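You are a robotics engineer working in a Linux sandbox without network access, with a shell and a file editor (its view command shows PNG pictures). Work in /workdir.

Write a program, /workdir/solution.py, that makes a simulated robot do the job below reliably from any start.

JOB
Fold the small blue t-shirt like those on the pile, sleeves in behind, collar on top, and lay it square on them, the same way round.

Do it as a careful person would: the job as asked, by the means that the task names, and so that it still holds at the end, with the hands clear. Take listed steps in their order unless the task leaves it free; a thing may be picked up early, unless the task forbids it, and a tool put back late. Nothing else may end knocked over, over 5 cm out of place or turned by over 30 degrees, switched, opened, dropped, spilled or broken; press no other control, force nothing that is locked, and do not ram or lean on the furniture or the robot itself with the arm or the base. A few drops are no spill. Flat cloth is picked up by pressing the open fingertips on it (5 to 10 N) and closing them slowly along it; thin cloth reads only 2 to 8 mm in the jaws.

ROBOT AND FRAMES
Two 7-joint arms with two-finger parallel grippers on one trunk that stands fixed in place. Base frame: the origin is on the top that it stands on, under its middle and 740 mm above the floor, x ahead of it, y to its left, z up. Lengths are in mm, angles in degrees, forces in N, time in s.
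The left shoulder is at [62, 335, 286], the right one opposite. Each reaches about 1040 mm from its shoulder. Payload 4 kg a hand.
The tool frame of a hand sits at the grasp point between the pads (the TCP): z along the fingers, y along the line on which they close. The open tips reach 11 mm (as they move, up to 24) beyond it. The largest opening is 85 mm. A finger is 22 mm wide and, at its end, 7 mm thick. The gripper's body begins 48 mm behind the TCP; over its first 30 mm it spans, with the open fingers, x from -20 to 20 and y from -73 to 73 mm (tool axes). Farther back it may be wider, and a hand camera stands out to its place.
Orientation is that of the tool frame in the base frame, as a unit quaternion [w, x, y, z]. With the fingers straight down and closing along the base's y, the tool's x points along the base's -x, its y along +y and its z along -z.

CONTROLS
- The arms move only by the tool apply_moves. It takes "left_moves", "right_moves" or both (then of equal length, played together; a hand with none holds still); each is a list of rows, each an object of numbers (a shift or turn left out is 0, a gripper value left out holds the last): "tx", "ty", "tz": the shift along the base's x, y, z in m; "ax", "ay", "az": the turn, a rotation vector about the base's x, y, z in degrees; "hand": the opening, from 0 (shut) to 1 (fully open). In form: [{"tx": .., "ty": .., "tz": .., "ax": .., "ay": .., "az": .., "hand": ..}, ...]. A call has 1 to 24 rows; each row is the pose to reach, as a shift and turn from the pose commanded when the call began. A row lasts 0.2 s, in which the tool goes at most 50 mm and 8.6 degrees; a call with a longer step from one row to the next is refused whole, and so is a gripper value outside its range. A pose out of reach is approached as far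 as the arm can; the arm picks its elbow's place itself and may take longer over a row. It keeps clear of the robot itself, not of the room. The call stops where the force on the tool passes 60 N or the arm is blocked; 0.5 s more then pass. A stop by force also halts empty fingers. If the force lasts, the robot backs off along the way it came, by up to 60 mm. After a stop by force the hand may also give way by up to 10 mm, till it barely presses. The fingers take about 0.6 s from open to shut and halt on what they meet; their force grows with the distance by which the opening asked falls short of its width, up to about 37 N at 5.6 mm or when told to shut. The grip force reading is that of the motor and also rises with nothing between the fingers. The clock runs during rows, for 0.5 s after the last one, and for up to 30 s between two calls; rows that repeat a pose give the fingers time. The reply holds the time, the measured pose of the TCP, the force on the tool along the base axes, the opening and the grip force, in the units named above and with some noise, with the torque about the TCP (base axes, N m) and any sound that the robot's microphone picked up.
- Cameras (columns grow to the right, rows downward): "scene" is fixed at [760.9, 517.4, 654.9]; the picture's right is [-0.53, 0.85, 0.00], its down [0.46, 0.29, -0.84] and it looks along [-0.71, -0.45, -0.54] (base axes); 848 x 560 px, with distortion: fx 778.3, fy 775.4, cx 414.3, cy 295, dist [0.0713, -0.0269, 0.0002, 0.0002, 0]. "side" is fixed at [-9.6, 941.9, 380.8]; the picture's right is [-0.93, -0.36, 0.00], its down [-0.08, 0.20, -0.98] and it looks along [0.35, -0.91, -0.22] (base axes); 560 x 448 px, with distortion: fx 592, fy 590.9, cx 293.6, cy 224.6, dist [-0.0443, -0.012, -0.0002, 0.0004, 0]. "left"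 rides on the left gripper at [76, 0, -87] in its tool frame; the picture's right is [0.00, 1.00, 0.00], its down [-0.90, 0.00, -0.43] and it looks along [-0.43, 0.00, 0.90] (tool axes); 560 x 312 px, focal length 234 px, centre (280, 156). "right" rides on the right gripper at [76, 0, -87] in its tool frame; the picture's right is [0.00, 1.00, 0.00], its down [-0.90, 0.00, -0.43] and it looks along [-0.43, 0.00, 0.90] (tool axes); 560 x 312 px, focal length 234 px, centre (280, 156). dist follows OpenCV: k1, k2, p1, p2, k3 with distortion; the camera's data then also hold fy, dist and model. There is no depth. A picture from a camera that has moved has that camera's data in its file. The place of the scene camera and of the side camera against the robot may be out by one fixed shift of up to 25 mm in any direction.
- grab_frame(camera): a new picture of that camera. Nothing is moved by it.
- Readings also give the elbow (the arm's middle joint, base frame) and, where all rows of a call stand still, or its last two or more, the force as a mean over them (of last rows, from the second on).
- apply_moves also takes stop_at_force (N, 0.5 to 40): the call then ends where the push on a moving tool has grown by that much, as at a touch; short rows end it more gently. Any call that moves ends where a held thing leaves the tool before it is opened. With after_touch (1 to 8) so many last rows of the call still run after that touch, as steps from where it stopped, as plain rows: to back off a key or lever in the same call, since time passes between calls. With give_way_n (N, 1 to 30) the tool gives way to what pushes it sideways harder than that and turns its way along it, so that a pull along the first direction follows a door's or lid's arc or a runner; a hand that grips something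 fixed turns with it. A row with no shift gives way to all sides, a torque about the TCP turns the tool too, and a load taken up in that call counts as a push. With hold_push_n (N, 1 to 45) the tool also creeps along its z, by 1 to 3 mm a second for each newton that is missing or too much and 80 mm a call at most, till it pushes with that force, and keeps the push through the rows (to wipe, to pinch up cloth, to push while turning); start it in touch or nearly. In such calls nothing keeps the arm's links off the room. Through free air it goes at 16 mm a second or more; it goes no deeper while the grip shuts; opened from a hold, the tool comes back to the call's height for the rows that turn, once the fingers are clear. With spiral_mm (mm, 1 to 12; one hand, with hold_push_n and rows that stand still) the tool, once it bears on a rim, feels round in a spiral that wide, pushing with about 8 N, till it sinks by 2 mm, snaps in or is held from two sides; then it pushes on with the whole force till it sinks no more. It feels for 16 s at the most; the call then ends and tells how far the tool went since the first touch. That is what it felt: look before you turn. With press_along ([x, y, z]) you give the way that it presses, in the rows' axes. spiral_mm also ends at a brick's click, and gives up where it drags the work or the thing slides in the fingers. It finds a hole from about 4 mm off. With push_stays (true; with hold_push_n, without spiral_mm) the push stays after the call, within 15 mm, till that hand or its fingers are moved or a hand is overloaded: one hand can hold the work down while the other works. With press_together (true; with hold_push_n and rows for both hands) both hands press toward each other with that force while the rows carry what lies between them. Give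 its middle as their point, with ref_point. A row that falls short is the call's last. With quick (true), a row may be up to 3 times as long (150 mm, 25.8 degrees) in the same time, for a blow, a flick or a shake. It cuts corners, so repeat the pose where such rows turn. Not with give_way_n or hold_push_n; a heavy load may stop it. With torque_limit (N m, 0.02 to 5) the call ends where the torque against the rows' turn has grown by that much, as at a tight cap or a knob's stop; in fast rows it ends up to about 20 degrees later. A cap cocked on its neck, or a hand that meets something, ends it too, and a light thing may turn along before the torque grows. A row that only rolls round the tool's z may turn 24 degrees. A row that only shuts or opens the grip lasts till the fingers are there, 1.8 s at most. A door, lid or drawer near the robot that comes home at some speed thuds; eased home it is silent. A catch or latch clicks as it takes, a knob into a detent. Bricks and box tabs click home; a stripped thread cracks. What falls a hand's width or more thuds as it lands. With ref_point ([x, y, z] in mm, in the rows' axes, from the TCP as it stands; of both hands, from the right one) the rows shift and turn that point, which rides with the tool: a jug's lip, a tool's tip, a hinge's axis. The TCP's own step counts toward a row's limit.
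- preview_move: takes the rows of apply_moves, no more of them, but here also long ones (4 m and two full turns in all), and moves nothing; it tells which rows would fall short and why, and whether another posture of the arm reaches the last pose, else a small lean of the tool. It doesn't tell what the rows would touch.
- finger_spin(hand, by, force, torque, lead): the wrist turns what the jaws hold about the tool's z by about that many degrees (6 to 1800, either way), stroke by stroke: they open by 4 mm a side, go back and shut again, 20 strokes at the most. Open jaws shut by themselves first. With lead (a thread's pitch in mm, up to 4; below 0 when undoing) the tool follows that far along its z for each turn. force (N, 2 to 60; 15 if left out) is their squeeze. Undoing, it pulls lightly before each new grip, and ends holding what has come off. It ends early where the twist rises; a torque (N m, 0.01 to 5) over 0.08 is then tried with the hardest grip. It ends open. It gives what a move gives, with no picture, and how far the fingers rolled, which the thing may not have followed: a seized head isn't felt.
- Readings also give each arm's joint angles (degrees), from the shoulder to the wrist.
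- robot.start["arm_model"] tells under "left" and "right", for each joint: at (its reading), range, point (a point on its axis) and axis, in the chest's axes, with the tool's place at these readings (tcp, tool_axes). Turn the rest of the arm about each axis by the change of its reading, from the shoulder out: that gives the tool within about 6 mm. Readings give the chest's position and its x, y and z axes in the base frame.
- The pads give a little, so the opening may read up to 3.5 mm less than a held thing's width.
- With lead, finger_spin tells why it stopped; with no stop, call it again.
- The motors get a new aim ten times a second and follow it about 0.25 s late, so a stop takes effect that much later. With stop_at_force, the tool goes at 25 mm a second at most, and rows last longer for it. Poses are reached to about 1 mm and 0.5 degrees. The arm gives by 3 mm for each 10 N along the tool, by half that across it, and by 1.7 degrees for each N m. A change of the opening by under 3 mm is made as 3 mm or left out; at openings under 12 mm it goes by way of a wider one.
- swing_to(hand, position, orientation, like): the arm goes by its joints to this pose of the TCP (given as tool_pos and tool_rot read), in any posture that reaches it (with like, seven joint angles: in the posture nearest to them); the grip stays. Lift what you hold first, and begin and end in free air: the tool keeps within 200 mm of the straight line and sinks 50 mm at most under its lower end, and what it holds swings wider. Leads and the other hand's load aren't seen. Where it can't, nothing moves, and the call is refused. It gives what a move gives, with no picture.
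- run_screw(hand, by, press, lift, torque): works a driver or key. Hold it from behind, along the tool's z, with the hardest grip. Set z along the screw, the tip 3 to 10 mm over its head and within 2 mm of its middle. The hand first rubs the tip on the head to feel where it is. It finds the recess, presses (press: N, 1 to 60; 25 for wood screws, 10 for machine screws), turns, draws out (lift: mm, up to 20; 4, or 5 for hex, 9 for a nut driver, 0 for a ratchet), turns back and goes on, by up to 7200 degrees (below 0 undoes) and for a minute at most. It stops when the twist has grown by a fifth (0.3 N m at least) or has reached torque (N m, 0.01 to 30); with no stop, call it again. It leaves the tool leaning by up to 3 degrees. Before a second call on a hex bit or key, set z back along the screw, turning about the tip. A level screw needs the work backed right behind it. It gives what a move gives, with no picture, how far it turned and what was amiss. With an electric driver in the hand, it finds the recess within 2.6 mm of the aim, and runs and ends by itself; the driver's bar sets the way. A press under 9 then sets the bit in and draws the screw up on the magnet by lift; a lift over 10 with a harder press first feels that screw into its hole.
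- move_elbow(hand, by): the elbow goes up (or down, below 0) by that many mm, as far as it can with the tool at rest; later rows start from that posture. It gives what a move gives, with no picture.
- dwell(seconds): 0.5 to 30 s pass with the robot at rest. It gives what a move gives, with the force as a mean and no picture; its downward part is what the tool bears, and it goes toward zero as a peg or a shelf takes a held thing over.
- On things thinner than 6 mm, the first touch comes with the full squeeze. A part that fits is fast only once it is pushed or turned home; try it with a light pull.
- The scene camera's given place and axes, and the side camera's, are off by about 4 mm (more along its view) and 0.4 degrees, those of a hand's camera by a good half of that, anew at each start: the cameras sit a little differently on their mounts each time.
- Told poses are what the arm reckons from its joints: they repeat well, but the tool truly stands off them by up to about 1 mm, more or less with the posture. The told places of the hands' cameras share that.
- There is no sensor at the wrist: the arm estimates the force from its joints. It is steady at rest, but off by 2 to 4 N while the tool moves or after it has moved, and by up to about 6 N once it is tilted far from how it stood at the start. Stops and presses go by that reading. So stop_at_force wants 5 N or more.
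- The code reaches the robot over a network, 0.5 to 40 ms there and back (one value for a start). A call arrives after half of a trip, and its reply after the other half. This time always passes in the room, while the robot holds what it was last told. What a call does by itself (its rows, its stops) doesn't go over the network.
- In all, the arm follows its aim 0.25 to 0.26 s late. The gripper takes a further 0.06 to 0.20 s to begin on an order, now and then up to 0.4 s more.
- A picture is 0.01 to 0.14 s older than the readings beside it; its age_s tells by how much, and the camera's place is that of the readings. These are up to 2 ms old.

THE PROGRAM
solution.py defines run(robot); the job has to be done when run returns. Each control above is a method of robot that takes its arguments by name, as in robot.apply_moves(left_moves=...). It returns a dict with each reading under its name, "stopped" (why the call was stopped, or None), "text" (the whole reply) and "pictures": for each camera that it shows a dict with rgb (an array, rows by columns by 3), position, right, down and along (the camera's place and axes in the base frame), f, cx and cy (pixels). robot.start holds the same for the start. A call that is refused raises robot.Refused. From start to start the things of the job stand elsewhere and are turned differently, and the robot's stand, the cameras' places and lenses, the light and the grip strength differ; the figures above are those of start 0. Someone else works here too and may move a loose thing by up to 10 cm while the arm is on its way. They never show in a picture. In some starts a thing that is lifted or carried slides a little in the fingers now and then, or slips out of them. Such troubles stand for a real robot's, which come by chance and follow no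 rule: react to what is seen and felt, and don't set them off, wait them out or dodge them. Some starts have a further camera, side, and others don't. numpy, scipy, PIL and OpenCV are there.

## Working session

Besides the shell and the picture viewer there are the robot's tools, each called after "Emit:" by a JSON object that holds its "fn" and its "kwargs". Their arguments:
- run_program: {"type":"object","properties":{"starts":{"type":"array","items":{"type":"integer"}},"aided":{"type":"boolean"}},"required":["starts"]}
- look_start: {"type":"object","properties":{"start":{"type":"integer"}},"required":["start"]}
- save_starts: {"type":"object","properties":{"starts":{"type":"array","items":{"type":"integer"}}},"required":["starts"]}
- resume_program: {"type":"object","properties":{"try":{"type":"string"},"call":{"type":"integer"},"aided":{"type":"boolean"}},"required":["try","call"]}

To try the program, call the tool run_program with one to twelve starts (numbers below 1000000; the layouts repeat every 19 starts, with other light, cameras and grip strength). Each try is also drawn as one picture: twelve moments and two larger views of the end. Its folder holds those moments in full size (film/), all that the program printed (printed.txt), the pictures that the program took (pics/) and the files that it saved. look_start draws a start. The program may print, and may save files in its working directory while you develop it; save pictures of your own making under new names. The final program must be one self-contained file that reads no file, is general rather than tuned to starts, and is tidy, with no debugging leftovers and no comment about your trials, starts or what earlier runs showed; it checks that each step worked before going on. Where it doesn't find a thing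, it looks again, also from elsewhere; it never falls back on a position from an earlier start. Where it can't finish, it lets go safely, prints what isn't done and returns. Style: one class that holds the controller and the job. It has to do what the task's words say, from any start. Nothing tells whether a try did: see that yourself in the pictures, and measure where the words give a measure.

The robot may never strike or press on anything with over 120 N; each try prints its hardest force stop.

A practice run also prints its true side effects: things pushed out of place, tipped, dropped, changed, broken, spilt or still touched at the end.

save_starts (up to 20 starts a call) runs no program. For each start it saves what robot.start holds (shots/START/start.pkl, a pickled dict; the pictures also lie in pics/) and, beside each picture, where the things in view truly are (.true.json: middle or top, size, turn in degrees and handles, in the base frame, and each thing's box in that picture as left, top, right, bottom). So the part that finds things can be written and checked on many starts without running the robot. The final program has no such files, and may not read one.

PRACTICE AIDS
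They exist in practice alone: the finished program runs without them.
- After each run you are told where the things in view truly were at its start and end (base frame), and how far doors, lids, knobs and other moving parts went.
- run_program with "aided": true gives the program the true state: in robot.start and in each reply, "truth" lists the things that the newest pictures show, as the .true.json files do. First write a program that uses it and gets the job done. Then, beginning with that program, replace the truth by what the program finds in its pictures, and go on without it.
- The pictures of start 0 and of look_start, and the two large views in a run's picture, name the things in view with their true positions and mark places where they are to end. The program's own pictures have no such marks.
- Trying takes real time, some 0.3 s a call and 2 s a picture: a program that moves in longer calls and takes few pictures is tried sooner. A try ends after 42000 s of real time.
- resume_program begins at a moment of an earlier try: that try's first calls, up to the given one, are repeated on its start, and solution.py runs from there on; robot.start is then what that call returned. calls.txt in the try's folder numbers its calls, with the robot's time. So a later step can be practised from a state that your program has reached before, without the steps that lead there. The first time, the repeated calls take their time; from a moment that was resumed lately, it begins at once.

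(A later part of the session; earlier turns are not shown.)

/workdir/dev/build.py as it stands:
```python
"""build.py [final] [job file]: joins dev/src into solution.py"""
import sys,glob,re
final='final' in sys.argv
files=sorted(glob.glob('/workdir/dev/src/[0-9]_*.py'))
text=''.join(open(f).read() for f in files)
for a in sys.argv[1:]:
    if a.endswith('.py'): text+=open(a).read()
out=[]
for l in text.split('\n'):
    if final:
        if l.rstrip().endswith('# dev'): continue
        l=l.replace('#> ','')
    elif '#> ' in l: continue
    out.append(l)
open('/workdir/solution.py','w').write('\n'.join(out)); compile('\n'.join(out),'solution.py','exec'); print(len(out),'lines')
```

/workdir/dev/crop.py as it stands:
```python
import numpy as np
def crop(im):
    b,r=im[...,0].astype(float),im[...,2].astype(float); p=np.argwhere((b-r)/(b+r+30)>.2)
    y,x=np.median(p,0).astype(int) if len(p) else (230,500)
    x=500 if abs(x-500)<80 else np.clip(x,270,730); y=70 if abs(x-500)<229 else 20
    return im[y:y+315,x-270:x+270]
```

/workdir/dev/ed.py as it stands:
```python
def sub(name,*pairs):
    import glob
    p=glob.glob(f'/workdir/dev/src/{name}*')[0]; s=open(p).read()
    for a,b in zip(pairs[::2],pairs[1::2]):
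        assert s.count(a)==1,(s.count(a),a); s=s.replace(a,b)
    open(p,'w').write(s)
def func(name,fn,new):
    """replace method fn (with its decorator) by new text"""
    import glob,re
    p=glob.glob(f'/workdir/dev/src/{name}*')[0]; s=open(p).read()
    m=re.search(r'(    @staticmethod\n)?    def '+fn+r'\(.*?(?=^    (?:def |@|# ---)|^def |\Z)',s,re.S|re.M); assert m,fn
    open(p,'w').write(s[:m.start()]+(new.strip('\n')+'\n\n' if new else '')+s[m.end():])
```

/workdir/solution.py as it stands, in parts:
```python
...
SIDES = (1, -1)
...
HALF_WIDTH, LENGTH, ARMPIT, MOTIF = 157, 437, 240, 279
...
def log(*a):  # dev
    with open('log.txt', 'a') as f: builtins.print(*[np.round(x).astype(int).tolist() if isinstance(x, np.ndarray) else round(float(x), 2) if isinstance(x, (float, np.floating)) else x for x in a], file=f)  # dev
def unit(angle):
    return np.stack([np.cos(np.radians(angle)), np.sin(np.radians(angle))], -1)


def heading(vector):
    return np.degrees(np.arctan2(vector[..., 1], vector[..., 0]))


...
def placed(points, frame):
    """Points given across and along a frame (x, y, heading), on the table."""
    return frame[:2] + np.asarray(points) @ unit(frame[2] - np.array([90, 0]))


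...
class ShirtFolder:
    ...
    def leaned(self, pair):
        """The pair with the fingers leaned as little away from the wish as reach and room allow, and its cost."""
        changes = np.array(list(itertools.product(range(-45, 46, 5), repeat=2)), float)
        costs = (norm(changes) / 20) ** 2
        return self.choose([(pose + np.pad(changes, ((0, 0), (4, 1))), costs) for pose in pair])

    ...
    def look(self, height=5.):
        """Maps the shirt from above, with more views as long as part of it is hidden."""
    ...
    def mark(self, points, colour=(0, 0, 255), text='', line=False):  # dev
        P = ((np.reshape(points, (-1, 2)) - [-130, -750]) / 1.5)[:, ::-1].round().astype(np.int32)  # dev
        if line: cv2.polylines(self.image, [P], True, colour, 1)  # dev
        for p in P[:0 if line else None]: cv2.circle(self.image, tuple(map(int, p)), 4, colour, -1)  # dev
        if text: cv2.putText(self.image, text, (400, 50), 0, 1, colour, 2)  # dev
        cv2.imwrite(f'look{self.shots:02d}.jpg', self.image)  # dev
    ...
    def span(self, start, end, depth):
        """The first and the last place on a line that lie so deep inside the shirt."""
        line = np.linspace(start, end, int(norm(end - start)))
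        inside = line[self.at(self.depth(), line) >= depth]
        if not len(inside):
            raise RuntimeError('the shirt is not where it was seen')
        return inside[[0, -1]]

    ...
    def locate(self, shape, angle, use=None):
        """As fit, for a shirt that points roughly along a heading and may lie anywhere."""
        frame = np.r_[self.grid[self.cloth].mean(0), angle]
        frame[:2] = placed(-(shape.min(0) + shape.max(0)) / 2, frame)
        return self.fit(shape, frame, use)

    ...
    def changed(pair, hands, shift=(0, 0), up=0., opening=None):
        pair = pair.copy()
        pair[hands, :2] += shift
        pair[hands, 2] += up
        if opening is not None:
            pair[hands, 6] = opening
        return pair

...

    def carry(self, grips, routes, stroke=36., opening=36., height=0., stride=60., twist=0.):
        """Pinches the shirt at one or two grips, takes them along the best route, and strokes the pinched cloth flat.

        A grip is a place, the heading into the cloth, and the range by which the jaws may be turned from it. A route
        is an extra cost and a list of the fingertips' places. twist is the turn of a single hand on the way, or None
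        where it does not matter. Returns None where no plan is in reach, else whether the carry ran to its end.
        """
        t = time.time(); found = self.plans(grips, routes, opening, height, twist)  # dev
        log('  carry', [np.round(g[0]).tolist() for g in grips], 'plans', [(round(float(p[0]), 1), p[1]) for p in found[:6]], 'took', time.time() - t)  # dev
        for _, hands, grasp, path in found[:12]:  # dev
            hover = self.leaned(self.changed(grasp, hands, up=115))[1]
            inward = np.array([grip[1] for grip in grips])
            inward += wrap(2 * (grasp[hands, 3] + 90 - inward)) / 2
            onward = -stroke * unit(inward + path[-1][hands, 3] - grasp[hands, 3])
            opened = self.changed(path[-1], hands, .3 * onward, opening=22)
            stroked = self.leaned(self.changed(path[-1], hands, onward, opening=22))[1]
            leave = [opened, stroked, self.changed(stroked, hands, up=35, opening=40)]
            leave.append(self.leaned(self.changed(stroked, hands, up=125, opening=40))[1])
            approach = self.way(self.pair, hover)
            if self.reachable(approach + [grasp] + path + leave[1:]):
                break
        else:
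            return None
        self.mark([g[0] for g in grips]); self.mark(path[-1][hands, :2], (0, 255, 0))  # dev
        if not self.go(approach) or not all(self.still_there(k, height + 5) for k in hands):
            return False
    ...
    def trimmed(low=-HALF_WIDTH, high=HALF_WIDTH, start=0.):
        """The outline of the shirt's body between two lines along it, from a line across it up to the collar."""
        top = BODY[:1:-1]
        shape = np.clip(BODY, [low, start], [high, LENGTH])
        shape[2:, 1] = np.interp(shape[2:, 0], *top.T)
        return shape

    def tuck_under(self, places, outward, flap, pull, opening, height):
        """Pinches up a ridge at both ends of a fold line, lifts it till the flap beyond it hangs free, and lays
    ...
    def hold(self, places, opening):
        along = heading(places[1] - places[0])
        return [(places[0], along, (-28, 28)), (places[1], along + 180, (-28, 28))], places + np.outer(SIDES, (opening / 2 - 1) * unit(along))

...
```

```bash
cd /workdir/dev; cat src/5_spread.py src/6_fold.py src/7_pile.py src/9_job.py job_fold.py job_pile.py
```

```text
    # ------------------------------------------------------------------ spreading the shirt out

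    @staticmethod
    def swept(*keys):
        """The places of two grips along key frames of (x, y, z of their middle, heading of the first, distance)."""
        route = []
        for start, end in zip(np.array(keys[:-1], float), np.array(keys[1:], float)):
            count = int(max(norm((end - start)[:3]) / 118, abs(end - start)[3] / 30)) + 1
            for x, y, z, angle, distance in np.linspace(start, end, count + 1)[1:]:
                route.append([np.r_[[x, y] + sign * unit(angle) * distance / 2, z] for sign in SIDES])
        return route

    def lay_routes(self, places, distance, middle_x, hang, face_down=None):
        """Routes that lift the shirt by two places and lay it along the table.

        The face that looks the way the hands go comes to lie down. face_down is the heading, as the shirt lies now,
        of the face that should.
        """
        middle, angle = np.mean(places, 0), heading(places[0] - places[1])
        routes = []
        for way, end in itertools.product(SIDES, range(-360, 361, 180)):
            if abs(end - angle) > 200:
                continue
            wrong = face_down is not None and way * unit(face_down + end - angle)[1] < 0
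            keys = [[*middle, 0, angle, distance], [*middle, 40, angle, distance],
                    [250, np.clip(middle[1], -60, 60), hang * .7, angle, distance]]
            if abs(end - angle) > 30:
                keys += [[255, 0, hang + 10, angle, distance], [255, 0, hang + 15, end, distance]]
            keys += [[middle_x + x, way * y, z, end + 5 * way, distance]
                     for x, y, z in ((38, -265, hang + 15), (38, -265, hang), (4, 120, 30), (0, 170, 6))]
            routes.append((abs(end - angle) / 45 + 40 * wrong, self.swept(*keys)))
        return routes

    def string_out(self, held):
        """Lifts the shirt by an outlying tip and draws it out along the table. Returns where it was let go."""
        line = self.outline(self.cloth)
        middle = self.grid[self.cloth].mean(0)
        reach = norm(line - (middle if held is None else held))
        tips = np.flatnonzero(reach == ndimage.maximum_filter1d(reach, 31, mode='wrap'))
        for i in np.r_[tips[np.argsort(-reach[tips])], np.arange(0, len(line), 30)]:
            inward = heading(line[norm(line - line[i]) < 45].mean(0) - line[i] +
                             3 * unit(heading(line[(i + 5) % len(line)] - line[i - 5]) + 90))
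            place = self.inset(line[i] + 14 * unit(inward), 9)
            routes = []
            for way in SIDES:
                keys = [[*place, 0], [*place, 40], [*(place + middle) / 2, 220], [max(middle[0], 150), np.clip(middle[1], -170, 170), 480],
                        [260, -way * 190, 520], [260, way * 300, 45], [260, way * 340, 10]]
                routes.append((0, np.array(self.swept(*np.pad(keys, ((0, 0), (0, 2)))))[:, :1]))
            done = self.carry([(place, inward, (-30, 30))], routes, height=2, stride=80, twist=None)
            if done is not None:
                return self.pair[np.argmin(self.pair[:, 2]), :2] if done else None
        raise RuntimeError('no part of the shirt is in reach')

    def free_the_hem(self, held):
        """Where one hem corner lies free: lifts the shirt by it and by its side, so that the whole hem is laid out."""
        line = self.outline(self.cloth)
        found = []
        for corner, way in itertools.product(self.corners(line), SIDES):
            (hem, hem_length), (side, length) = self.straight(line, corner, way), self.straight(line, corner, -way)
            skew = abs(abs(wrap(hem - side)) - 90)
            if min(hem_length, length) < 115 or skew > 20:
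                continue
            seam, other = (self.stitching(line[(corner + w * np.arange(12, 56)[::w]) % len(line)]) for w in (way, -way))
            log('   corner', line[corner], way, 'len', hem_length, length, 'skew', skew, 'seam', seam, other)  # dev
            if seam - other / 2 > .45:
                away = 0 if held is None else norm(line[corner] - held) / 400
                found.append((skew / 40 - seam - away, corner, way, side, length))
        for _, corner, way, side, length in sorted(found):
            inward = side - way * 90
            places = np.array([self.inset(line[corner]),
                               self.inset(line[corner] + min(length - 20, 165) * unit(side) + 13 * unit(inward))])
            grips = [(places[0], inward, sorted((-way * 15, way * 45))), (places[1], inward, (-25, 25))]
            self.mark([], text='side')  # dev
            if self.carry(grips, self.lay_routes(places, norm(places[0] - places[1]), 255, 410)) is not None:
                return True
        return False

    def find_hem(self):
        """The hem's two corners, counter-clockwise, where the whole hem lies on the outline; else None."""
        line = self.outline(self.cloth)
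        inside = np.stack(np.meshgrid(np.arange(-145, 146, 10), np.arange(10, 400, 10)), -1)
        best, hem = .6, None
        for i, j in itertools.permutations(self.corners(line), 2):
            edge = np.roll(line, -i, 0)[:(j - i) % len(line) + 1]
            chord, angle = norm(line[j] - line[i]), heading(line[j] - line[i])
            if not 255 < chord < 335 or 2 * len(edge) > 1.2 * chord:
                continue
            cover = self.at(self.cloth, (line[i] + line[j]) / 2 + inside @ unit(np.array([angle, angle + 90]))).mean()
            score = self.stitching(edge) + 5 * max(0, cover - .85)
            log('   hem?', line[i], line[j], 'chord', chord, 'cover', cover, 'score', score)  # dev
            if score > best:
                best, hem = score, line[[i, j]]
        return hem

    def spread(self):
        """Works on the shirt till it lies flat and face down along the table. Returns its hem's middle and its heading."""
        held = None
        for _ in range(8):
            self.look()
            hem = self.find_hem()
            if hem is not None:
                up = heading(hem[1] - hem[0]) + 90
                origin, angle, misfit = self.fit(BODY, hem.mean(0), up, lambda p: (p[:, 1] > ARMPIT - 30) & (abs(p[:, 0]) > 135))
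                face_up = self.motif.sum() * MAP_STEP ** 2 > 200
                log('   body', origin, angle, 'misfit', np.percentile(misfit, [0, 5, 25, 50, 75, 95, 100]), 'face up', face_up)  # dev
                if not face_up and np.percentile(abs(misfit), 95) < 12:
                    return origin, angle
                face_down = up if face_up else up + 180 if np.percentile(abs(misfit), 75) < 15 else None
                places = np.array([self.inset(corner) for corner in hem])
                distance = min(norm(places[0] - places[1]) + 10, 2 * HALF_WIDTH - 28)
                grips = [(places[0], up, (-45, 15)), (places[1], up, (-15, 45))]
                self.mark([], text='hem')  # dev
                if self.carry(grips, self.lay_routes(places, distance, 240, 400, face_down)) is not None:
                    held = None
                    continue
            if self.free_the_hem(held):
                held = self.pair[:, :2].mean(0)
            else:
                held = self.string_out(held)
        raise RuntimeError('the shirt could not be spread out')

    # ------------------------------------------------------------------ folding

    @staticmethod
    def trimmed(low=-HALF_WIDTH, high=HALF_WIDTH, start=0.):
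        """The outline of the shirt's body between two lines along it, from a line across it up to the collar."""
        top = BODY[:1:-1]
        shape = np.clip(BODY, [low, start], [high, LENGTH])
        shape[2:, 1] = np.interp(shape[2:, 0], *top.T)
        return shape

    def tuck_under(self, places, outward, flap, pull, opening, height):
        """Pinches up a ridge at both ends of a fold line, lifts it till the flap beyond it hangs free, and lays
        the shirt down again over that flap."""
        taut = places + np.outer(SIDES, 3 * unit(heading(places[0] - places[1])))
        keys = [(-opening / 2 - 4, 14), (-.45 * flap, .5 * flap), (-.92 * flap, flap + 8), (-.72 * flap, flap - 8), (-.45 * flap, .55 * flap),
                (-22, 40), (pull, height + 8)]
        route = [np.c_[taut + shift * unit(outward), [z, z]] for shift, z in keys]
        return self.carry([(place, outward + 180, (-8, 8)) for place in places], [(0, route)], opening, opening, height, 35)

    def hold(self, places, opening):
        along = heading(places[1] - places[0])
        return [(places[0], along, (-28, 28)), (places[1], along + 180, (-28, 28))], places + np.outer(SIDES, (opening / 2 - 1) * unit(along))

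    def fold(self, frame, width, length):
        outer = 1 if placed([1, 0], frame)[0] > frame[0] else -1
        ends = np.array([[width / 2 - 14, -30], [width / 2 - 14, 460]])
        places = self.span(*placed(ends * [outer, 1], frame), 9)
        log('fold 1', self.tuck_under(places, frame[2] - 90 * outer, 140, 385 - places[:, 0].max(), 32, 0))
        self.look()
        shape = self.trimmed(*sorted((outer * width / 2, -outer * HALF_WIDTH)))
        frame, points, misfit = self.locate(shape, frame[2], lambda u, v: (outer * u < width / 2 - 1) & ((v < ARMPIT - 30) | (abs(u) < 135)))
        self.mark(placed(shape, frame), (0, 255, 255), line=True); log('half', frame, misfit[::4])  # dev
        log('fold 2', self.tuck_under(self.span(*placed(ends * [-outer, 1], frame), 9), frame[2] + 90 * outer, 140, 5, 32, 0))
        self.look(8)
        shape = self.trimmed(-width / 2, width / 2)
        frame, points, misfit = self.locate(shape, frame[2])
        self.mark(placed(shape, frame), (0, 255, 255), line=True); log('strip', frame, misfit[::4])  # dev
        places = self.span(*placed([[-width, 214], [width, 214]], frame), 14)
        keys = [(20, 14), (-60, 85), (-160, 120), (-130, 170), (-70, 240), (20, 245), (60, 240), (60, 205), (-40, 105), (-110, 40), (-145, 14)]
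        for n in range(3):
            taut = places + np.outer(SIDES, 3 * unit(heading(places[0] - places[1])))
            route = [np.c_[taut + s * unit(frame[2]), [z, z]] for s, z in keys]
            log('fold 3', self.carry([(p, frame[2], (-8, 8)) for p in places], [(0, route)], 36, 40, 1, 40))
            self.look(14)
            shape = self.trimmed(-width / 2, width / 2, LENGTH - length)
            frame, points, misfit = self.locate(shape, frame[2])
            self.mark(placed(shape, frame), (0, 255, 255), line=True); log('packet', frame, misfit[::2])  # dev
            places = np.array([self.span(*placed([[u, 100], [u, 400]], frame), 6)[0] for u in (-72, 72)])
            keys = [(22, 14), (110, 110), (205, 200), (205, 245), (205, 245), (205, 205), (105, 105), (35, 40), (0, 14)]
        grips, held = self.hold(self.span(*placed([[-width, 378], [width, 378]], frame), 3), 36)
        keys = [(0, 14), (-80, 85), (-160, 165), (-160, 215), (-160, 215), (-160, 170), (-80, 85), (-25, 35), (0, 10)]
        log('T2', self.carry(grips, [(0, [np.c_[held + s * unit(frame[2]), [z, z]] for s, z in keys])], 32, 36, 1, 40))
        self.look(14)

    # ------------------------------------------------------------------ the pile

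    def view_pile(self, middle):
        """Two pictures from above the pile, taken by the nearer hand."""
        k, pictures = int(middle[1] < 0), []
        for aside in (-60, 60):
            goal = PARK.copy()
            goal[k] = np.r_[middle + [5, SIDES[k] * aside], 330, VIEW[k, 3:]]
            self.travel(goal)
            pictures.append(self.picture(k))
        return pictures

    def map_pile(self, pictures, height):
        """Maps the pile's top shirt and the motif on it."""
        red = self.mosaic(pictures, 'red', self.grid, height)
        top = ndimage.binary_fill_holes(self.patch(red, .21, .15))
        return top, ndimage.binary_erosion(top, iterations=5) & (red < .17)

    def find_pile(self):
        """Measures the pile: the frame of its middle, which points to its collar, its size and its height."""
        for x, y, z in ((220, 500, 360), (120, 600, 420), (330, 400, 460)):
            self.travel(np.array([[x, side * y, z, 0, 0, 0, 85.] for side in SIDES]))
            top = self.map_pile([self.picture(k) for k in (0, 1)], 40)[0]
            if not top.any():
                continue
            pictures = self.view_pile(self.grid[top].mean(0))
            motifs = [self.grid[self.map_pile([picture], 0)[1]] for picture in pictures]
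            if min(map(len, motifs)) < 50:
                continue
            feet = np.array([motif.mean(0) for motif in motifs])
            slopes = [(picture['position'][:2] - foot) / picture['position'][2] for picture, foot in zip(pictures, feet)]
            height = (feet[0] - feet[1]) @ (slopes[1] - slopes[0]) / norm(slopes[1] - slopes[0]) ** 2
            edge = self.outline(self.map_pile(pictures, height - 5)[0])
            middle, _, angle = cv2.minAreaRect(edge.astype(np.float32))
            angle += 90 * np.round(wrap(heading(middle - feet[0] - height * slopes[0]) - angle) / 90)
            self.pile, self.pile_height = np.r_[middle, angle], height
            self.width, self.length = np.ptp(within(edge, self.pile), axis=0) + [7, 10]
            log('PILE', self.pile, self.pile[2], height, self.width, self.length)  # dev
            if 150 < self.width < 240 and 190 < self.length < 280 and 5 < height < 150:
                return
        raise RuntimeError('the pile is not to be seen')

    def transfer(self, frame):
        """Carries the folded shirt by both sides of its collar end, through all layers, and lays it on the pile."""
        opening, along = 40, LENGTH - 43
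        grips, held = self.hold(self.span(*placed([[-self.width, along], [self.width, along]], frame), 10), opening)
        middle, angle, distance = held.mean(0), heading(held[0] - held[1]), norm(held[0] - held[1]) + 6
        end, top, hang = angle + wrap(self.pile[2] - frame[2]), self.pile_height, self.length - 43
        goal = placed([0, self.length / 2 - 43], self.pile)
        routes = []
        for short in range(0, 240, 30):
            keys = [[*middle, 0, angle], [*middle, 20, angle], [*middle - 60 * unit(frame[2]), 130, angle],
                    [295, np.clip(middle[1], -200, 200), top + hang + 35, angle],
                    [295, np.clip(goal[1], -250, 250), top + hang + 35, end], [285, goal[1], top + hang + 35, end]]
            keys += [[*goal + (short - back) * unit(self.pile[2]), top + z, end]
                     for back, z in ((hang + 5, hang + 20), (hang, hang), (hang / 2, hang / 2), (25, 30), (0, 12))]
            routes.append((short / 3, self.swept(*[key + [distance] for key in keys])))
        return self.carry(grips, routes, 22, opening, 1, 45)

    def see_on_pile(self):
        """Maps the shirt on the pile. Returns the frame of its middle, and how far its edge lies outside the ideal."""
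        self.map_cloth(self.view_pile(self.pile[:2]), self.pile_height + 12)
        self.snap(self.pile_height + 12)  # dev
        shape = self.trimmed(-self.width / 2, self.width / 2, LENGTH - self.length) - [0, LENGTH - self.length / 2]
        frame, _, misfit = self.locate(shape, self.pile[2])
        self.mark(placed(shape, frame), (0, 255, 255), line=True); self.mark(placed(shape, self.pile), (0, 255, 0), line=True); log('on pile', frame, misfit[::2])  # dev
        return frame, misfit

    def slide(self, frame):
        """Draws the shirt square over the pile, by the middle of the edge that leads."""
        across, along = within(self.pile[:2], frame)
        way = np.array([0, -1] if -along > abs(across) / 2 or along > 2 * abs(across) else [np.sign(across), 0])
        inward, opening = heading(frame[:2] - placed(way, frame)), 40
        place = self.span(placed(200 * way, frame), frame[:2], 12)[0]
        held = within(place + opening / 2 * unit(inward), frame)
        turn = wrap(self.pile[2] - frame[2])
        route = [[[*spot, self.pile_height + 12]] for spot in np.linspace(placed(held, frame), placed(held, self.pile), 3)]
        return self.carry([(place, inward, (-8, 8))], [(0, route)], 24, opening, self.pile_height + 2, 25, turn)

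    # ------------------------------------------------------------------ the job

    def work(self):
        try:
            for k in (0, 1):
                if abs(self.read(k, 'joint angles')[2]) > 60:
                    self.swing(k, self.pair[k] + [0, 0, 30, 0, 0, 0, 0])
            log('SPREAD', *self.spread())  # dev
        except (RuntimeError, self.robot.Refused) as trouble:
            print(f'The shirt is not folded on the pile: {trouble}.')
        except Exception: log(traceback.format_exc()); print(traceback.format_exc()[-300:])  # dev


def run(robot):
    ShirtFolder(robot).work()
def run(robot):
    f = ShirtFolder(robot)
    def flat():
        f.look()
        use = lambda u, v: (v < ARMPIT - 30)
        frame, points, misfit = min((f.locate(BODY, a, use) for a in (90, -90)), key=lambda t: np.minimum(abs(t[2][use(*t[1].T)]), 15).mean())
        f.mark(placed(BODY, frame), (0, 255, 255), line=True); log('flat', frame, misfit[::4], 'print', within(f.grid[f.motif].mean(0), frame) if f.motif.any() else 0)
        return frame
    try:
        f.fold(flat(), 189, 229)
    except Exception: log(traceback.format_exc()); print(traceback.format_exc()[-300:])
def run(robot):
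    f = ShirtFolder(robot)
    def flat():
        f.look()
        use = lambda u, v: (v < ARMPIT - 30)
        frame, points, misfit = min((f.locate(BODY, a, use) for a in (90, -90)), key=lambda t: np.minimum(abs(t[2][use(*t[1].T)]), 15).mean())
        f.mark(placed(BODY, frame), (0, 255, 255), line=True); log('flat', frame, misfit[::4], 'print', within(f.grid[f.motif].mean(0), frame) if f.motif.any() else 0)
        return frame
    try:
        f.find_pile()
        frame = f.fold(flat(), 189, 229)
        log('transfer', f.transfer(frame))
        for _ in range(2):
            frame, misfit = f.see_on_pile()
            log('slide', f.slide(frame))
        f.see_on_pile()
    except Exception: log(traceback.format_exc()); print(traceback.format_exc()[-300:])
```

```bash
cd /workdir; ls; ls runs | tail -12; sed -n '88,175p' runs/014_start14/calls.txt | cut -c1-70 | awk 'NR%1==0' | grep -n "grab" | head -40; grep -E "^(LOOK|fold|half|strip|packet|flat|transfer)" runs/014_start14/log.txt | cut -c1-260
```

```text
dev
pics
runs
shots
solution.py
start0
007_start5
007_start7
007_start8
008_start14
009_start14
010_start14
011_start14
012_start14
013_start14
014_start14
015_start14
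016_start14
1:88 166.2 s grab_frame
2:89 166.3 s grab_frame
4:91 167.0 s grab_frame
5:92 167.1 s grab_frame
8:95 171.5 s grab_frame
9:96 171.6 s grab_frame
15:102 187.7 s grab_frame
16:103 187.7 s grab_frame
19:106 191.7 s grab_frame
20:107 191.8 s grab_frame
29:116 211.1 s grab_frame
30:117 211.2 s grab_frame
34:121 215.2 s grab_frame
35:122 215.3 s grab_frame
43:130 233.1 s grab_frame
44:131 233.1 s grab_frame
50:137 247.2 s grab_frame
LOOK 1 area 140768 motif 1448 clock 167.0
flat [217, 179, -85] [-2, 1, 0, 0, 1, -1, 0, 0, 1, 1, 1, 1, 2, 0, 1, -1, 2, 5, 20, 34, 31, 18, -1, 0, 3, 4, 1, 2, 3, 1, 1, 0, 10, 32, 33, 24, 2, 1, 1, 1, 0, 1, 1, 1] print [-2, 279]
fold 1 True
LOOK 2 area 108260 motif 1556 clock 187.7
half [277, 180, -85] [-1, 1, 0, -3, -3, 0, 0, -1, -4, 0, 1, 0, 1, 0, -1, -2, 24, 53, 34, 8, -4, -2, 1, 4, -1, -2, 2, -2, -6, -9, -9, -10, -9, -8, -7, -6, -5, -6, -7, -6, -5]
fold 2 True
LOOK 3 area 74732 motif 1488 clock 211.1
strip [259, 180, -85] [2, 1, -1, -3, -2, -3, -5, -8, -11, -12, -13, -14, -15, -15, -15, -14, -11, -10, -4, -7, -7, -6, -3, 0, 0, -3, -2, -2, -2, -3, 0, -1, 0, -1, 0, -1, -2, -1]
fold 3 True
LOOK 4 area 41424 motif 1520 clock 233.1
packet [234, 628, -87] [-3, -1, 2, 1, 0, 1, 1, 2, 1, 0, -1, -3, -1, -2, -1, -2, 1, 1, 2, 1, 1, -4, -4, -3, -1, 0, 2, 0, -2, -2, 1, 1, 3, 0, 1, 1, 0, 1, 0, 1, 0, 1, -1, -2, -3, -2, -1, 0, -1]
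transfer 137.45 None
LOOK 5 area 0 motif 0 clock 247.2
```

```bash
cd /workdir/dev; python3 - <<'E'
from ed import *
sub('4',"def carry(self, grips, routes, stroke=36., opening=36., height=0., stride=60., twist=0.):","def carry(self, grips, routes, stroke=36., opening=36., height=0., stride=60., twist=0., gap=22.):",
"opened = self.changed(path[-1], hands, .3 * onward, opening=22)","opened = self.changed(path[-1], hands, gap / 2 / stroke * onward, opening=gap)",
"stroked = self.leaned(self.changed(path[-1], hands, onward, opening=22))[1]","stroked = self.leaned(self.changed(path[-1], hands, onward, opening=gap))[1]",
"self.changed(stroked, hands, up=35, opening=40)]","self.changed(stroked, hands, up=35, opening=max(gap, 40))]",
"self.changed(stroked, hands, up=125, opening=40))[1])","self.changed(stroked, hands, up=125, opening=max(gap, 40)))[1])")
E
cat > job_roll.py <<'E'
def run(robot):
    f = ShirtFolder(robot); width, length = 189, 229
    V, H, STRIDE, G = PARAMS
    try:
        f.look(8)
        shape = f.trimmed(-width / 2, width / 2)
        frame, points, misfit = f.locate(shape, -85)
        places = f.span(*placed([[-width, V], [width, V]], frame), 14)
        keys = [(20, 14), (-60, .72 * H), (-160, H), (-260, H), (-340, H - 10), (-385, 55), (-415, 14)]
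        taut = places + np.outer(SIDES, 3 * unit(heading(places[0] - places[1])))
        route = [np.c_[taut + s * unit(frame[2]), [z, z]] for s, z in keys]
        log('fold 3', f.carry([(p, frame[2], (-8, 8)) for p in places], [(0, route)], 36, 40, 1, STRIDE))
        length = LENGTH - V + 4
        for n in range(2):
            f.look(14)
            shape = f.trimmed(-width / 2, width / 2, LENGTH - length)
            frame, points, misfit = f.locate(shape, frame[2])
            f.mark(placed(shape, frame), (0, 255, 255), line=True); log('packet', frame, misfit[::2])
            if n: break
            grips, held = f.hold(f.span(*placed([[-width, 368], [width, 368]], frame), 1), G)
            grips = [(p + (G / 2 - 8) * unit(a), a, t) for p, a, t in grips]
            held = np.array([p + (G / 2 - 5) * unit(a) for p, a, t in grips])
            keys = [(0, 14), (-40, 85), (-80, 165), (-80, 215), (-80, 215), (-80, 155), (0, 80), (55, 35), (80, 10)]
            f.film = 1
            log('T2', f.carry(grips, [(0, [np.c_[held + s * unit(frame[2]), [z, z]] for s, z in keys])], G / 2 + 5, G, 1, 40, gap=G + 10))
    except Exception: log(traceback.format_exc()); print(traceback.format_exc()[-300:])
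E
python3 build.py job_roll.py; echo "PARAMS = 222, 125, 140, 40" >> ../solution.py; cat pick.py
```

```text
891 lines
"""pick.py run width start:look ..."""
import sys,glob,cv2,numpy as np
from crop import crop
run,w=sys.argv[1],int(sys.argv[2]); cols=1960//w; flat=[]
for a in sys.argv[3:]:
    s,n=a.split(':'); d=glob.glob(f'/workdir/runs/{run}_start{s}')[0]
    im=crop(cv2.imread(f'{d}/look{int(n):02d}.jpg')); im=cv2.resize(im,(w,w*315//540),interpolation=cv2.INTER_AREA if w<540 else cv2.INTER_CUBIC)
    im=np.clip(im*(200/np.percentile(im[...,0],97)),0,255).astype(np.uint8)
    cv2.putText(im,a,(2,14),0,.5,(0,0,255),2); flat.append(im)
flat+=[np.zeros_like(flat[0])]*(-len(flat)%cols)
cv2.imwrite('/workdir/pics/m.png',np.vstack([np.hstack(flat[i:i+cols]) for i in range(0,len(flat),cols)]))
```

Emit:
{"fn": "resume_program", "kwargs": {"try": "014_start14", "call": 117, "aided": true}}

```text
start 14: the program ran to its end; ended at 261 s after 44 calls; force stops 0; side effects: none; picture: runs/017_start14/film.png
truly, at the start (base frame, mm): small blue t-shirt middle [144.0, -153.0, 26.0], its own corners (two of the hem, then the upper outer ends) [[159.0, -165.0, 1.0], [142.0, -100.0, 1.0], [130.0, -60.0, 5.0], [188.0, -242.0, 1.0]], the middle of its top edge [174.0, -42.0, 1.0], 24% lying open; folded old t-shirt middle [136.0, -520.0, 31.0], turned -89.0 degrees; folded old t-shirt middle [135.0, -528.0, 10.0], turned -91.0 degrees
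truly, at the end (base frame, mm): small blue t-shirt middle [240.0, 247.0, 15.0], its own corners (two of the hem, then the upper outer ends) [[158.0, 262.0, 2.0], [156.0, 191.0, 2.0], [248.0, 251.0, 6.0], [354.0, 288.0, 1.0]], the middle of its top edge [255.0, 109.0, 2.0], 34% lying open
```

```bash
cd /workdir; grep -E "^(LOOK|fold|half|strip|packet|flat|T2|  carry|  LET)" runs/017_start14/log.txt | cut -c1-260; grep -o "own_corners.*" runs/017_start14/log.txt; ls runs/017_start14
```

```text
LOOK 1 area 74736 motif 1480 clock 211.9
  carry [[358.0, -33.0], [216.0, -47.0]] plans [(1.4, [0, 1]), (3.9, [0, 1]), (7.1, [1, 0]), (8.5, [1, 0]), (12.4, [0, 1]), (16.9, [1, 0])] took 0.5
fold 3 True
LOOK 2 area 39988 motif 1548 clock 228.5
packet [230, 622, -86] [-2, -1, 1, 0, -2, -2, -1, 0, 0, 1, 0, 0, -1, 0, -1, 0, 1, 2, 3, 4, 4, 2, 0, -1, 2, 1, 1, -2, -3, -2, -2, 0, -1, 0, 0, 3, 4, 5, 4, 2, 1, 0, -1, -1, 0, 1, 0]
  carry [[345.0, 262.0], [172.0, 249.0]] plans [(1.0, [0, 1]), (1.0, [0, 1]), (2.0, [0, 1]), (2.0, [0, 1]), (11.1, [1, 0]), (11.3, [1, 0])] took 0.81
T2 True
LOOK 3 area 51092 motif 1600 clock 260.7
packet [170, 545, -77] [-1, 0, 0, 2, 1, 1, 1, 1, 1, 5, -2, -2, -1, 0, 2, 0, 0, 4, 9, 14, 17, 5, 0, 0, 13, 16, 14, 15, 17, 21, 22, 24, 17, 15, 9, 15, 24, 33, 41, 46, 48, 46, 35, 24, 20, 19, 5]
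own_corners': [[278.0, 180.0, 2.0], [228.0, 174.0, 2.0], [273.0, -156.0, 14.0], [274.0, -142.0, 1.0]], 'lies_open': 0.5, 'neck': [294.0, -241.0, 2.0]}"]
own_corners': [[269.0, 287.0, 1.0], [208.0, 277.0, 1.0], [246.0, 272.0, 17.0], [218.0, 271.0, 18.0]], 'lies_open': 0.27, 'neck': [257.0, 202.0, 2.0]}"]
own_corners': [[158.0, 262.0, 2.0], [156.0, 191.0, 2.0], [248.0, 251.0, 6.0], [354.0, 288.0, 1.0]], 'lies_open': 0.34, 'neck': [255.0, 109.0, 2.0]}"]
calls.txt
f2_left.png
f2_right.png
f2_scene.png
f3_left.png
f3_right.png
f3_scene.png
f4_left.png
f4_right.png
f4_scene.png
f5_left.png
f5_right.png
f5_scene.png
film
film.png
log.txt
look01.jpg
look02.jpg
look03.jpg
pics
printed.txt
solution.py
```

```bash
cd /workdir/dev; python3 - <<'E'
import cv2,numpy as np
d='/workdir/runs/017_start14/'
L=[cv2.imread(d+f'look{i:02d}.jpg')[130:370,300:800] for i in (1,2,3)]
top=np.hstack(L)
F=[cv2.resize(cv2.imread(d+f),(500,279)) for f in ('f2_left.png','f2_right.png','f5_left.png')]
cv2.imwrite('/workdir/pics/m.png',np.vstack([top,np.hstack(F)]))
E
```

```text
(no output)
```

View /workdir/pics/m.png

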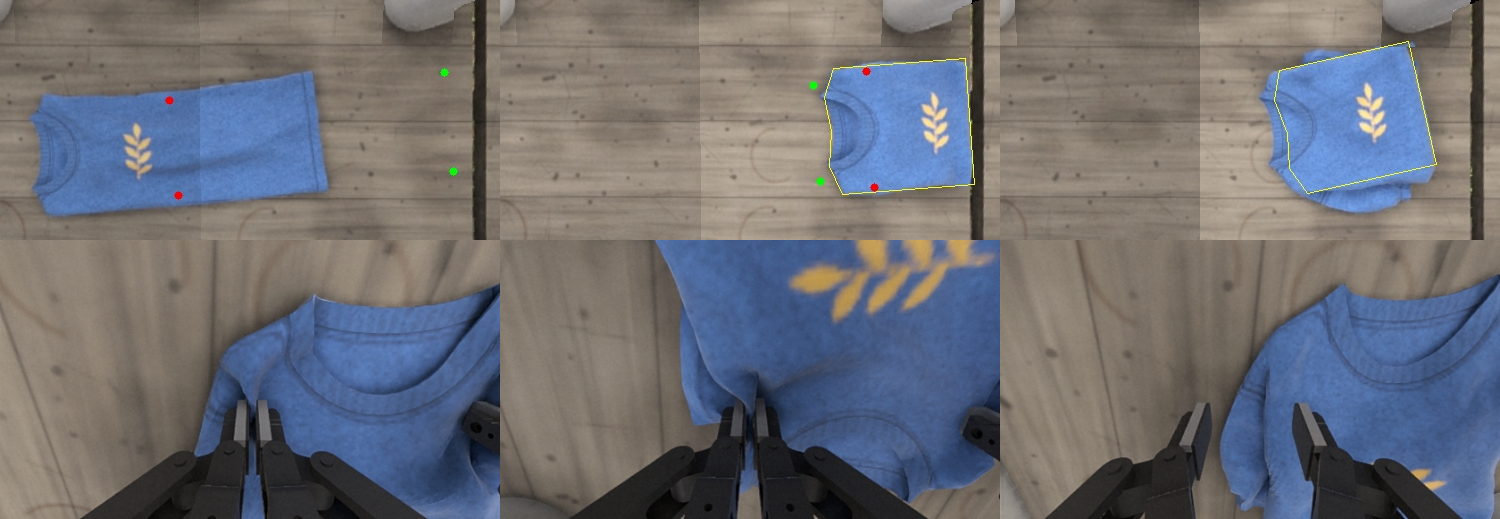

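```bash
cd /workdir/dev; cat > job_roll.py <<'E'
def run(robot):
    f = ShirtFolder(robot); width = 189
    V, H, G = PARAMS
    def see(start, angle, height):
        f.look(height)
        shape = f.trimmed(-width / 2, width / 2, start)
        frame, points, misfit = f.locate(shape, angle, lambda u, v: v > start + 1)
        f.mark(placed(shape, frame), (0, 255, 255), line=True); log('packet', frame, misfit[::2])
        return frame
    try:
        frame = see(0, -85, 8)
        log('fold 3a', f.tuck_under(f.span(*placed([[-width, 90], [width, 90]], frame), 14), frame[2] + 180, 92, 10, 36, 1))
        frame = see(85, -85, 8)
        places = f.span(*placed([[-width, V], [width, V]], frame), 14)
        keys = [(20, 14), (-30, .72 * H), (-100, H), (-170, H - 10), (-235, 50), (-270, 14)]
        taut = places + np.outer(SIDES, 3 * unit(heading(places[0] - places[1])))
        route = [np.c_[taut + s * unit(frame[2]), [z, z]] for s, z in keys]
        log('fold 3', f.carry([(p, frame[2], (-8, 8)) for p in places], [(0, route)], 36, 40, 1, 40))
        frame = see(V - 4, frame[2], 14)
        places = np.array([f.span(*placed([[u, 300], [u, 500]], frame), 1)[1] for u in (-66, 66)]) - (G / 2 - 6) * unit(frame[2])
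        keys = [(-G / 2, 14), (-90, 85), (-170, 175), (-170, 240), (-170, 240), (-170, 200), (-70, 100), (0, 35), (30, 10)]
        f.film = 1
        log('T2', f.carry([(p, frame[2] + 180, (-8, 8)) for p in places], [(0, [np.c_[places + s * unit(frame[2]), [z, z]] for s, z in keys])], 32, G, 1, 40))
        see(V - 4, frame[2], 14)
    except Exception: log(traceback.format_exc()); print(traceback.format_exc()[-300:])
E
python3 build.py job_roll.py; echo "PARAMS = 214, 100, 42" >> ../solution.py
cat > row.py <<'E'
"""row.py run [extra files]: all looks of a run, cropped round the blue cloth"""
import sys,glob,cv2,numpy as np
d=glob.glob(f'/workdir/runs/{sys.argv[1]}*')[0]; out=[]
for f in sorted(glob.glob(d+'/look*.jpg')):
    im=cv2.imread(f); b=(im[...,0].astype(int)-im[...,2]>45); ys,xs=np.nonzero(b)
    if not len(ys): continue
    y,x=int(np.median(ys)),int(np.median(xs)); im=cv2.copyMakeBorder(im,200,200,200,200,0)
    out.append(im[y+200-115:y+200+115,x+200-170:x+200+170])
out=out[-int(sys.argv[2]):]
out+=[cv2.resize(cv2.imread(f'{d}/{f}.png')[:,50:510],(340,230)) for f in sys.argv[3:]]
c=min(5,len(out)); out+=[out[0]*0]*(-len(out)%c)
cv2.imwrite('/workdir/pics/m.png',np.vstack([np.hstack(out[i:i+c]) for i in range(0,len(out),c)]))
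E
cat > lg.sh <<'E'
cd /workdir; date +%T; f=$(ls runs/$1*/log.txt|head -1); grep -E "^(fold|half|strip|packet|flat|T2|  LET|on pile|transfer|slide|PILE|Trace|[A-Za-z]*Error)" $f | cut -c1-230; grep -o "own_corners.*" $f | sed 's/\.0//g'
E
```

```text
890 lines
```

Emit:
{"fn": "resume_program", "kwargs": {"try": "014_start14", "call": 117, "aided": true}}

```text
start 14: the program ran to its end; ended at 269 s after 41 calls; force stops 0; side effects: none; picture: runs/018_start14/film.png
truly, at the start (base frame, mm): small blue t-shirt middle [144.0, -153.0, 26.0], its own corners (two of the hem, then the upper outer ends) [[159.0, -165.0, 1.0], [142.0, -100.0, 1.0], [130.0, -60.0, 5.0], [188.0, -242.0, 1.0]], the middle of its top edge [174.0, -42.0, 1.0], 24% lying open; folded old t-shirt middle [136.0, -520.0, 31.0], turned -89.0 degrees; folded old t-shirt middle [135.0, -528.0, 10.0], turned -91.0 degrees
truly, at the end (base frame, mm): small blue t-shirt middle [267.0, 206.0, 16.0], its own corners (two of the hem, then the upper outer ends) [[300.0, 164.0, 17.0], [208.0, 169.0, 26.0], [265.0, 163.0, 18.0], [235.0, 161.0, 23.0]], the middle of its top edge [271.0, 94.0, 2.0], 27% lying open
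```

```bash
cd /workdir/dev; sh lg.sh 018; python3 row.py 018 3 f2_left f2_right
```

```text
17:19:00
packet [260, 184, -85] [-1, 0, -2, -3, -3, -5, -6, -5, -6, -7, -7, -8, -4, -4, -6, -8, -10, -11, -11, -12, -13, -13, -14, -15, -15, -16, -14, -15, -15, -16, -15, -15, -12, -11, -10, -10, -7, -4, -3, -1, -1, -4, -3, 0, 0, 3, 4, 5, 
fold 3a True
packet [267, 222, -87] [-4, 4, 7, 8, 7, 6, 5, 3, 1, -2, -4, -7, -1, 2, 1, 0, -3, -4, -4, -4, -7, -6, -7, -9, -9, -10, -11, -10, -9, -10, -11, -8, -3, -2, 1, 0, -1, 0, 0, -1, 2, 3, 3, -1, 0, -1, -2, -1, -2, -3, -3, -3, -4, -3, -3, 
fold 3 True
packet [241, 514, -84] [-10, -9, -8, -8, -7, -5, -4, -2, 0, 2, 2, 2, 0, 0, -1, 1, 0, 2, 4, 8, 7, 2, 0, -1, 0, -1, 2, -6, -6, -3, -1, 2, 4, 1, 3, -1, 2, 3, 3, 2, 2, 1, 0, 0, 0, -1, -2, -7]
  LET GO []
T2 False
packet [242, 514, -85] [-9, -9, -8, -8, -6, -5, -3, -2, 1, 3, 3, 2, 0, -1, 0, 1, 1, 2, 4, 7, 8, 2, 0, -1, 0, -1, 2, -6, -6, -4, -2, 2, 4, 1, 3, 0, 1, 3, 2, 2, 2, 1, 0, 0, 0, 0, -2, -7]
own_corners': [[278, 180, 2], [228, 174, 2], [273, -156, 14], [274, -142, 1]], 'lies_open': 0.5, 'neck': [294, -241, 2]}"]
own_corners': [[294, 78, 2], [217, 63, 2], [269, -119, 14], [268, -105, 1]], 'lies_open': 0.42, 'neck': [292, -204, 2]}"]
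own_corners': [[300, 164, 17], [208, 169, 26], [265, 163, 18], [235, 161, 23]], 'lies_open': 0.27, 'neck': [271, 94, 2]}"]
own_corners': [[300, 164, 17], [208, 169, 26], [265, 163, 18], [235, 161, 23]], 'lies_open': 0.27, 'neck': [271, 94, 2]}"][ WARN:0@0.036] global loadsave.cpp:275 findDecoder imread_('/workdir/runs/018_start14/f2_left.png'): can't open/read file: check file path/integrity
Traceback (most recent call last):
  File "/workdir/dev/row.py", line 10, in <module>
    out+=[cv2.resize(cv2.imread(f'{d}/{f}.png')[:,50:510],(340,230)) for f in sys.argv[3:]]
                     ~~~~~~~~~~~~~~~~~~~~~~~~~~^^^^^^^^^^
TypeError: 'NoneType' object is not subscriptable
```

View /workdir/pics/m.png

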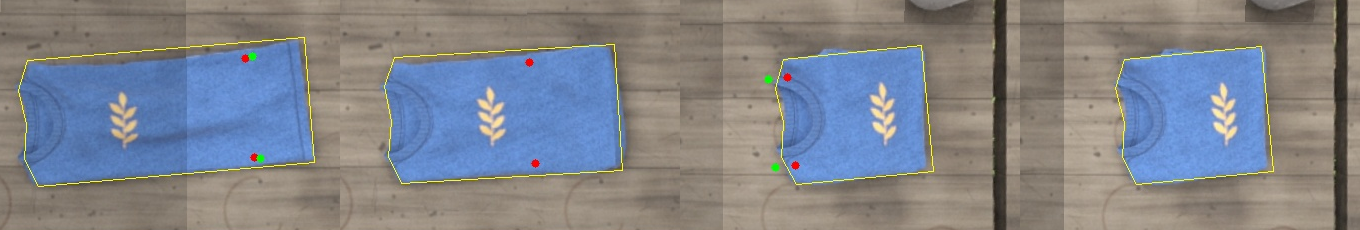

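```bash
cd /workdir/dev; grep -B9 "LET GO" ../runs/018_start14/log.txt | cut -c1-220; python3 row.py 018 4
```

```text
  [261.0] rows 8 real 588 
      l [216, 97, 114, -174, 0, 0, 42] err [0, 0, 0, 0] F [-2, -1, 0] w 42.0 q [176, -35, 98, 132, 46, 53, 66] el [297, 335, 634]
      r [343, 107, 116, 14, -9, -2, 42] err [0, 0, 0, 0] F [-1, -2, -1] w 42.4 q [49, 43, -8, 76, -1, 68, -41] el [252, -117, 594]
   hover wrong 0
   hover wrong 0
  [262.5] rows 6 real 592 
      l [214, 118, 1, -174, 0, 0, 0] err [3, -21, 109, 0] F [0, 0, 0] w 42.0 q [175, -42, 92, 132, 52, 59, 58] el [339, 342, 601]
      r [338, 128, 3, 14, -9, -2, 0] err [5, -20, 53, 0] F [2, 0, 3] w 42.4 q [49, 48, -7, 79, -1, 60, -40] el [267, -99, 570]
     ! left hand out of reach, approached as far as the arm can: row 1 (row 1: joint 1 at its end (1 is at the shoulder); short by 56.0 mm and 0.0 degrees)
  LET GO []
```

View /workdir/pics/m.png

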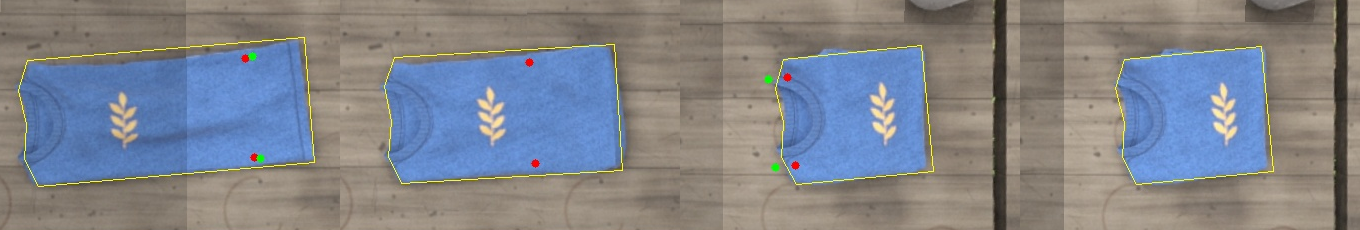

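```bash
cd /workdir/dev; python3 row.py 016 3; cp ../pics/m.png ../pics/a.png; python3 row.py 015 2; python3 -c "
import cv2,numpy as np
cv2.imwrite('/workdir/pics/m.png',np.hstack([cv2.imread('/workdir/pics/a.png'),cv2.imread('/workdir/pics/m.png')]))"; sh lg.sh 016 | grep own_; sh lg.sh 015 | grep own_
```

```text
own_corners': [[367, 191, 2], [65, 165, 13], [99, -169, 1], [382, -143, 1]], 'lies_open': 0.91, 'neck': [249, -249, 2]}"]
own_corners': [[277, 169, 2], [135, 158, 13], [111, -167, 1], [282, -143, 1]], 'lies_open': 0.7, 'neck': [319, -245, 2]}"]
own_corners': [[281, 176, 3], [228, 172, 2], [261, -152, 1], [292, -140, 7]], 'lies_open': 0.48, 'neck': [294, -244, 2]}"]
own_corners': [[336, -59, 5], [188, -56, 14], [221, -12, 8], [285, -30, 6]], 'lies_open': 0.31, 'neck': [300, -85, 2]}"]
own_corners': [[336, -59, 5], [188, -56, 14], [221, -12, 8], [285, -30, 6]], 'lies_open': 0.31, 'neck': [300, -85, 2]}"]
own_corners': [[336, -59, 5], [188, -56, 14], [221, -12, 8], [285, -30, 6]], 'lies_open': 0.31, 'neck': [300, -85, 2]}"]
own_corners': [[185, 20, 4], [188, -44, 8], [188, 9, 27], [403, 84, 1]], 'lies_open': 0.35, 'neck': [300, -79, 2]}"]
own_corners': [[367, 191, 2], [65, 165, 13], [99, -169, 1], [382, -143, 1]], 'lies_open': 0.91, 'neck': [249, -249, 2]}"]
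own_corners': [[291, 173, 3], [140, 164, 11], [113, -165, 1], [305, -145, 1]], 'lies_open': 0.72, 'neck': [318, -244, 2]}"]
own_corners': [[311, 178, 5], [215, 173, 2], [270, -158, 9], [302, -146, 1]], 'lies_open': 0.52, 'neck': [298, -243, 2]}"]
own_corners': [[304, 227, 4], [218, 190, 1], [264, 199, 13], [287, 205, 21]], 'lies_open': 0.27, 'neck': [258, 146, 2]}"]
own_corners': [[203, -303, 4], [184, -380, 1], [172, -576, 43], [156, -463, 55]], 'lies_open': 0.35, 'neck': [297, -520."]
own_corners': [[84, -399, 5], [107, -430, 36], [185, -590, 44], [138, -538, 55]], 'lies_open': 0.36, 'neck': [283, -495, "]
own_corners': [[-28, -500, 2], [39, -502, 32], [205, -584, 44], [125, -560, 55]], 'lies_open': 0.38, 'neck': [241, -450,"]
```

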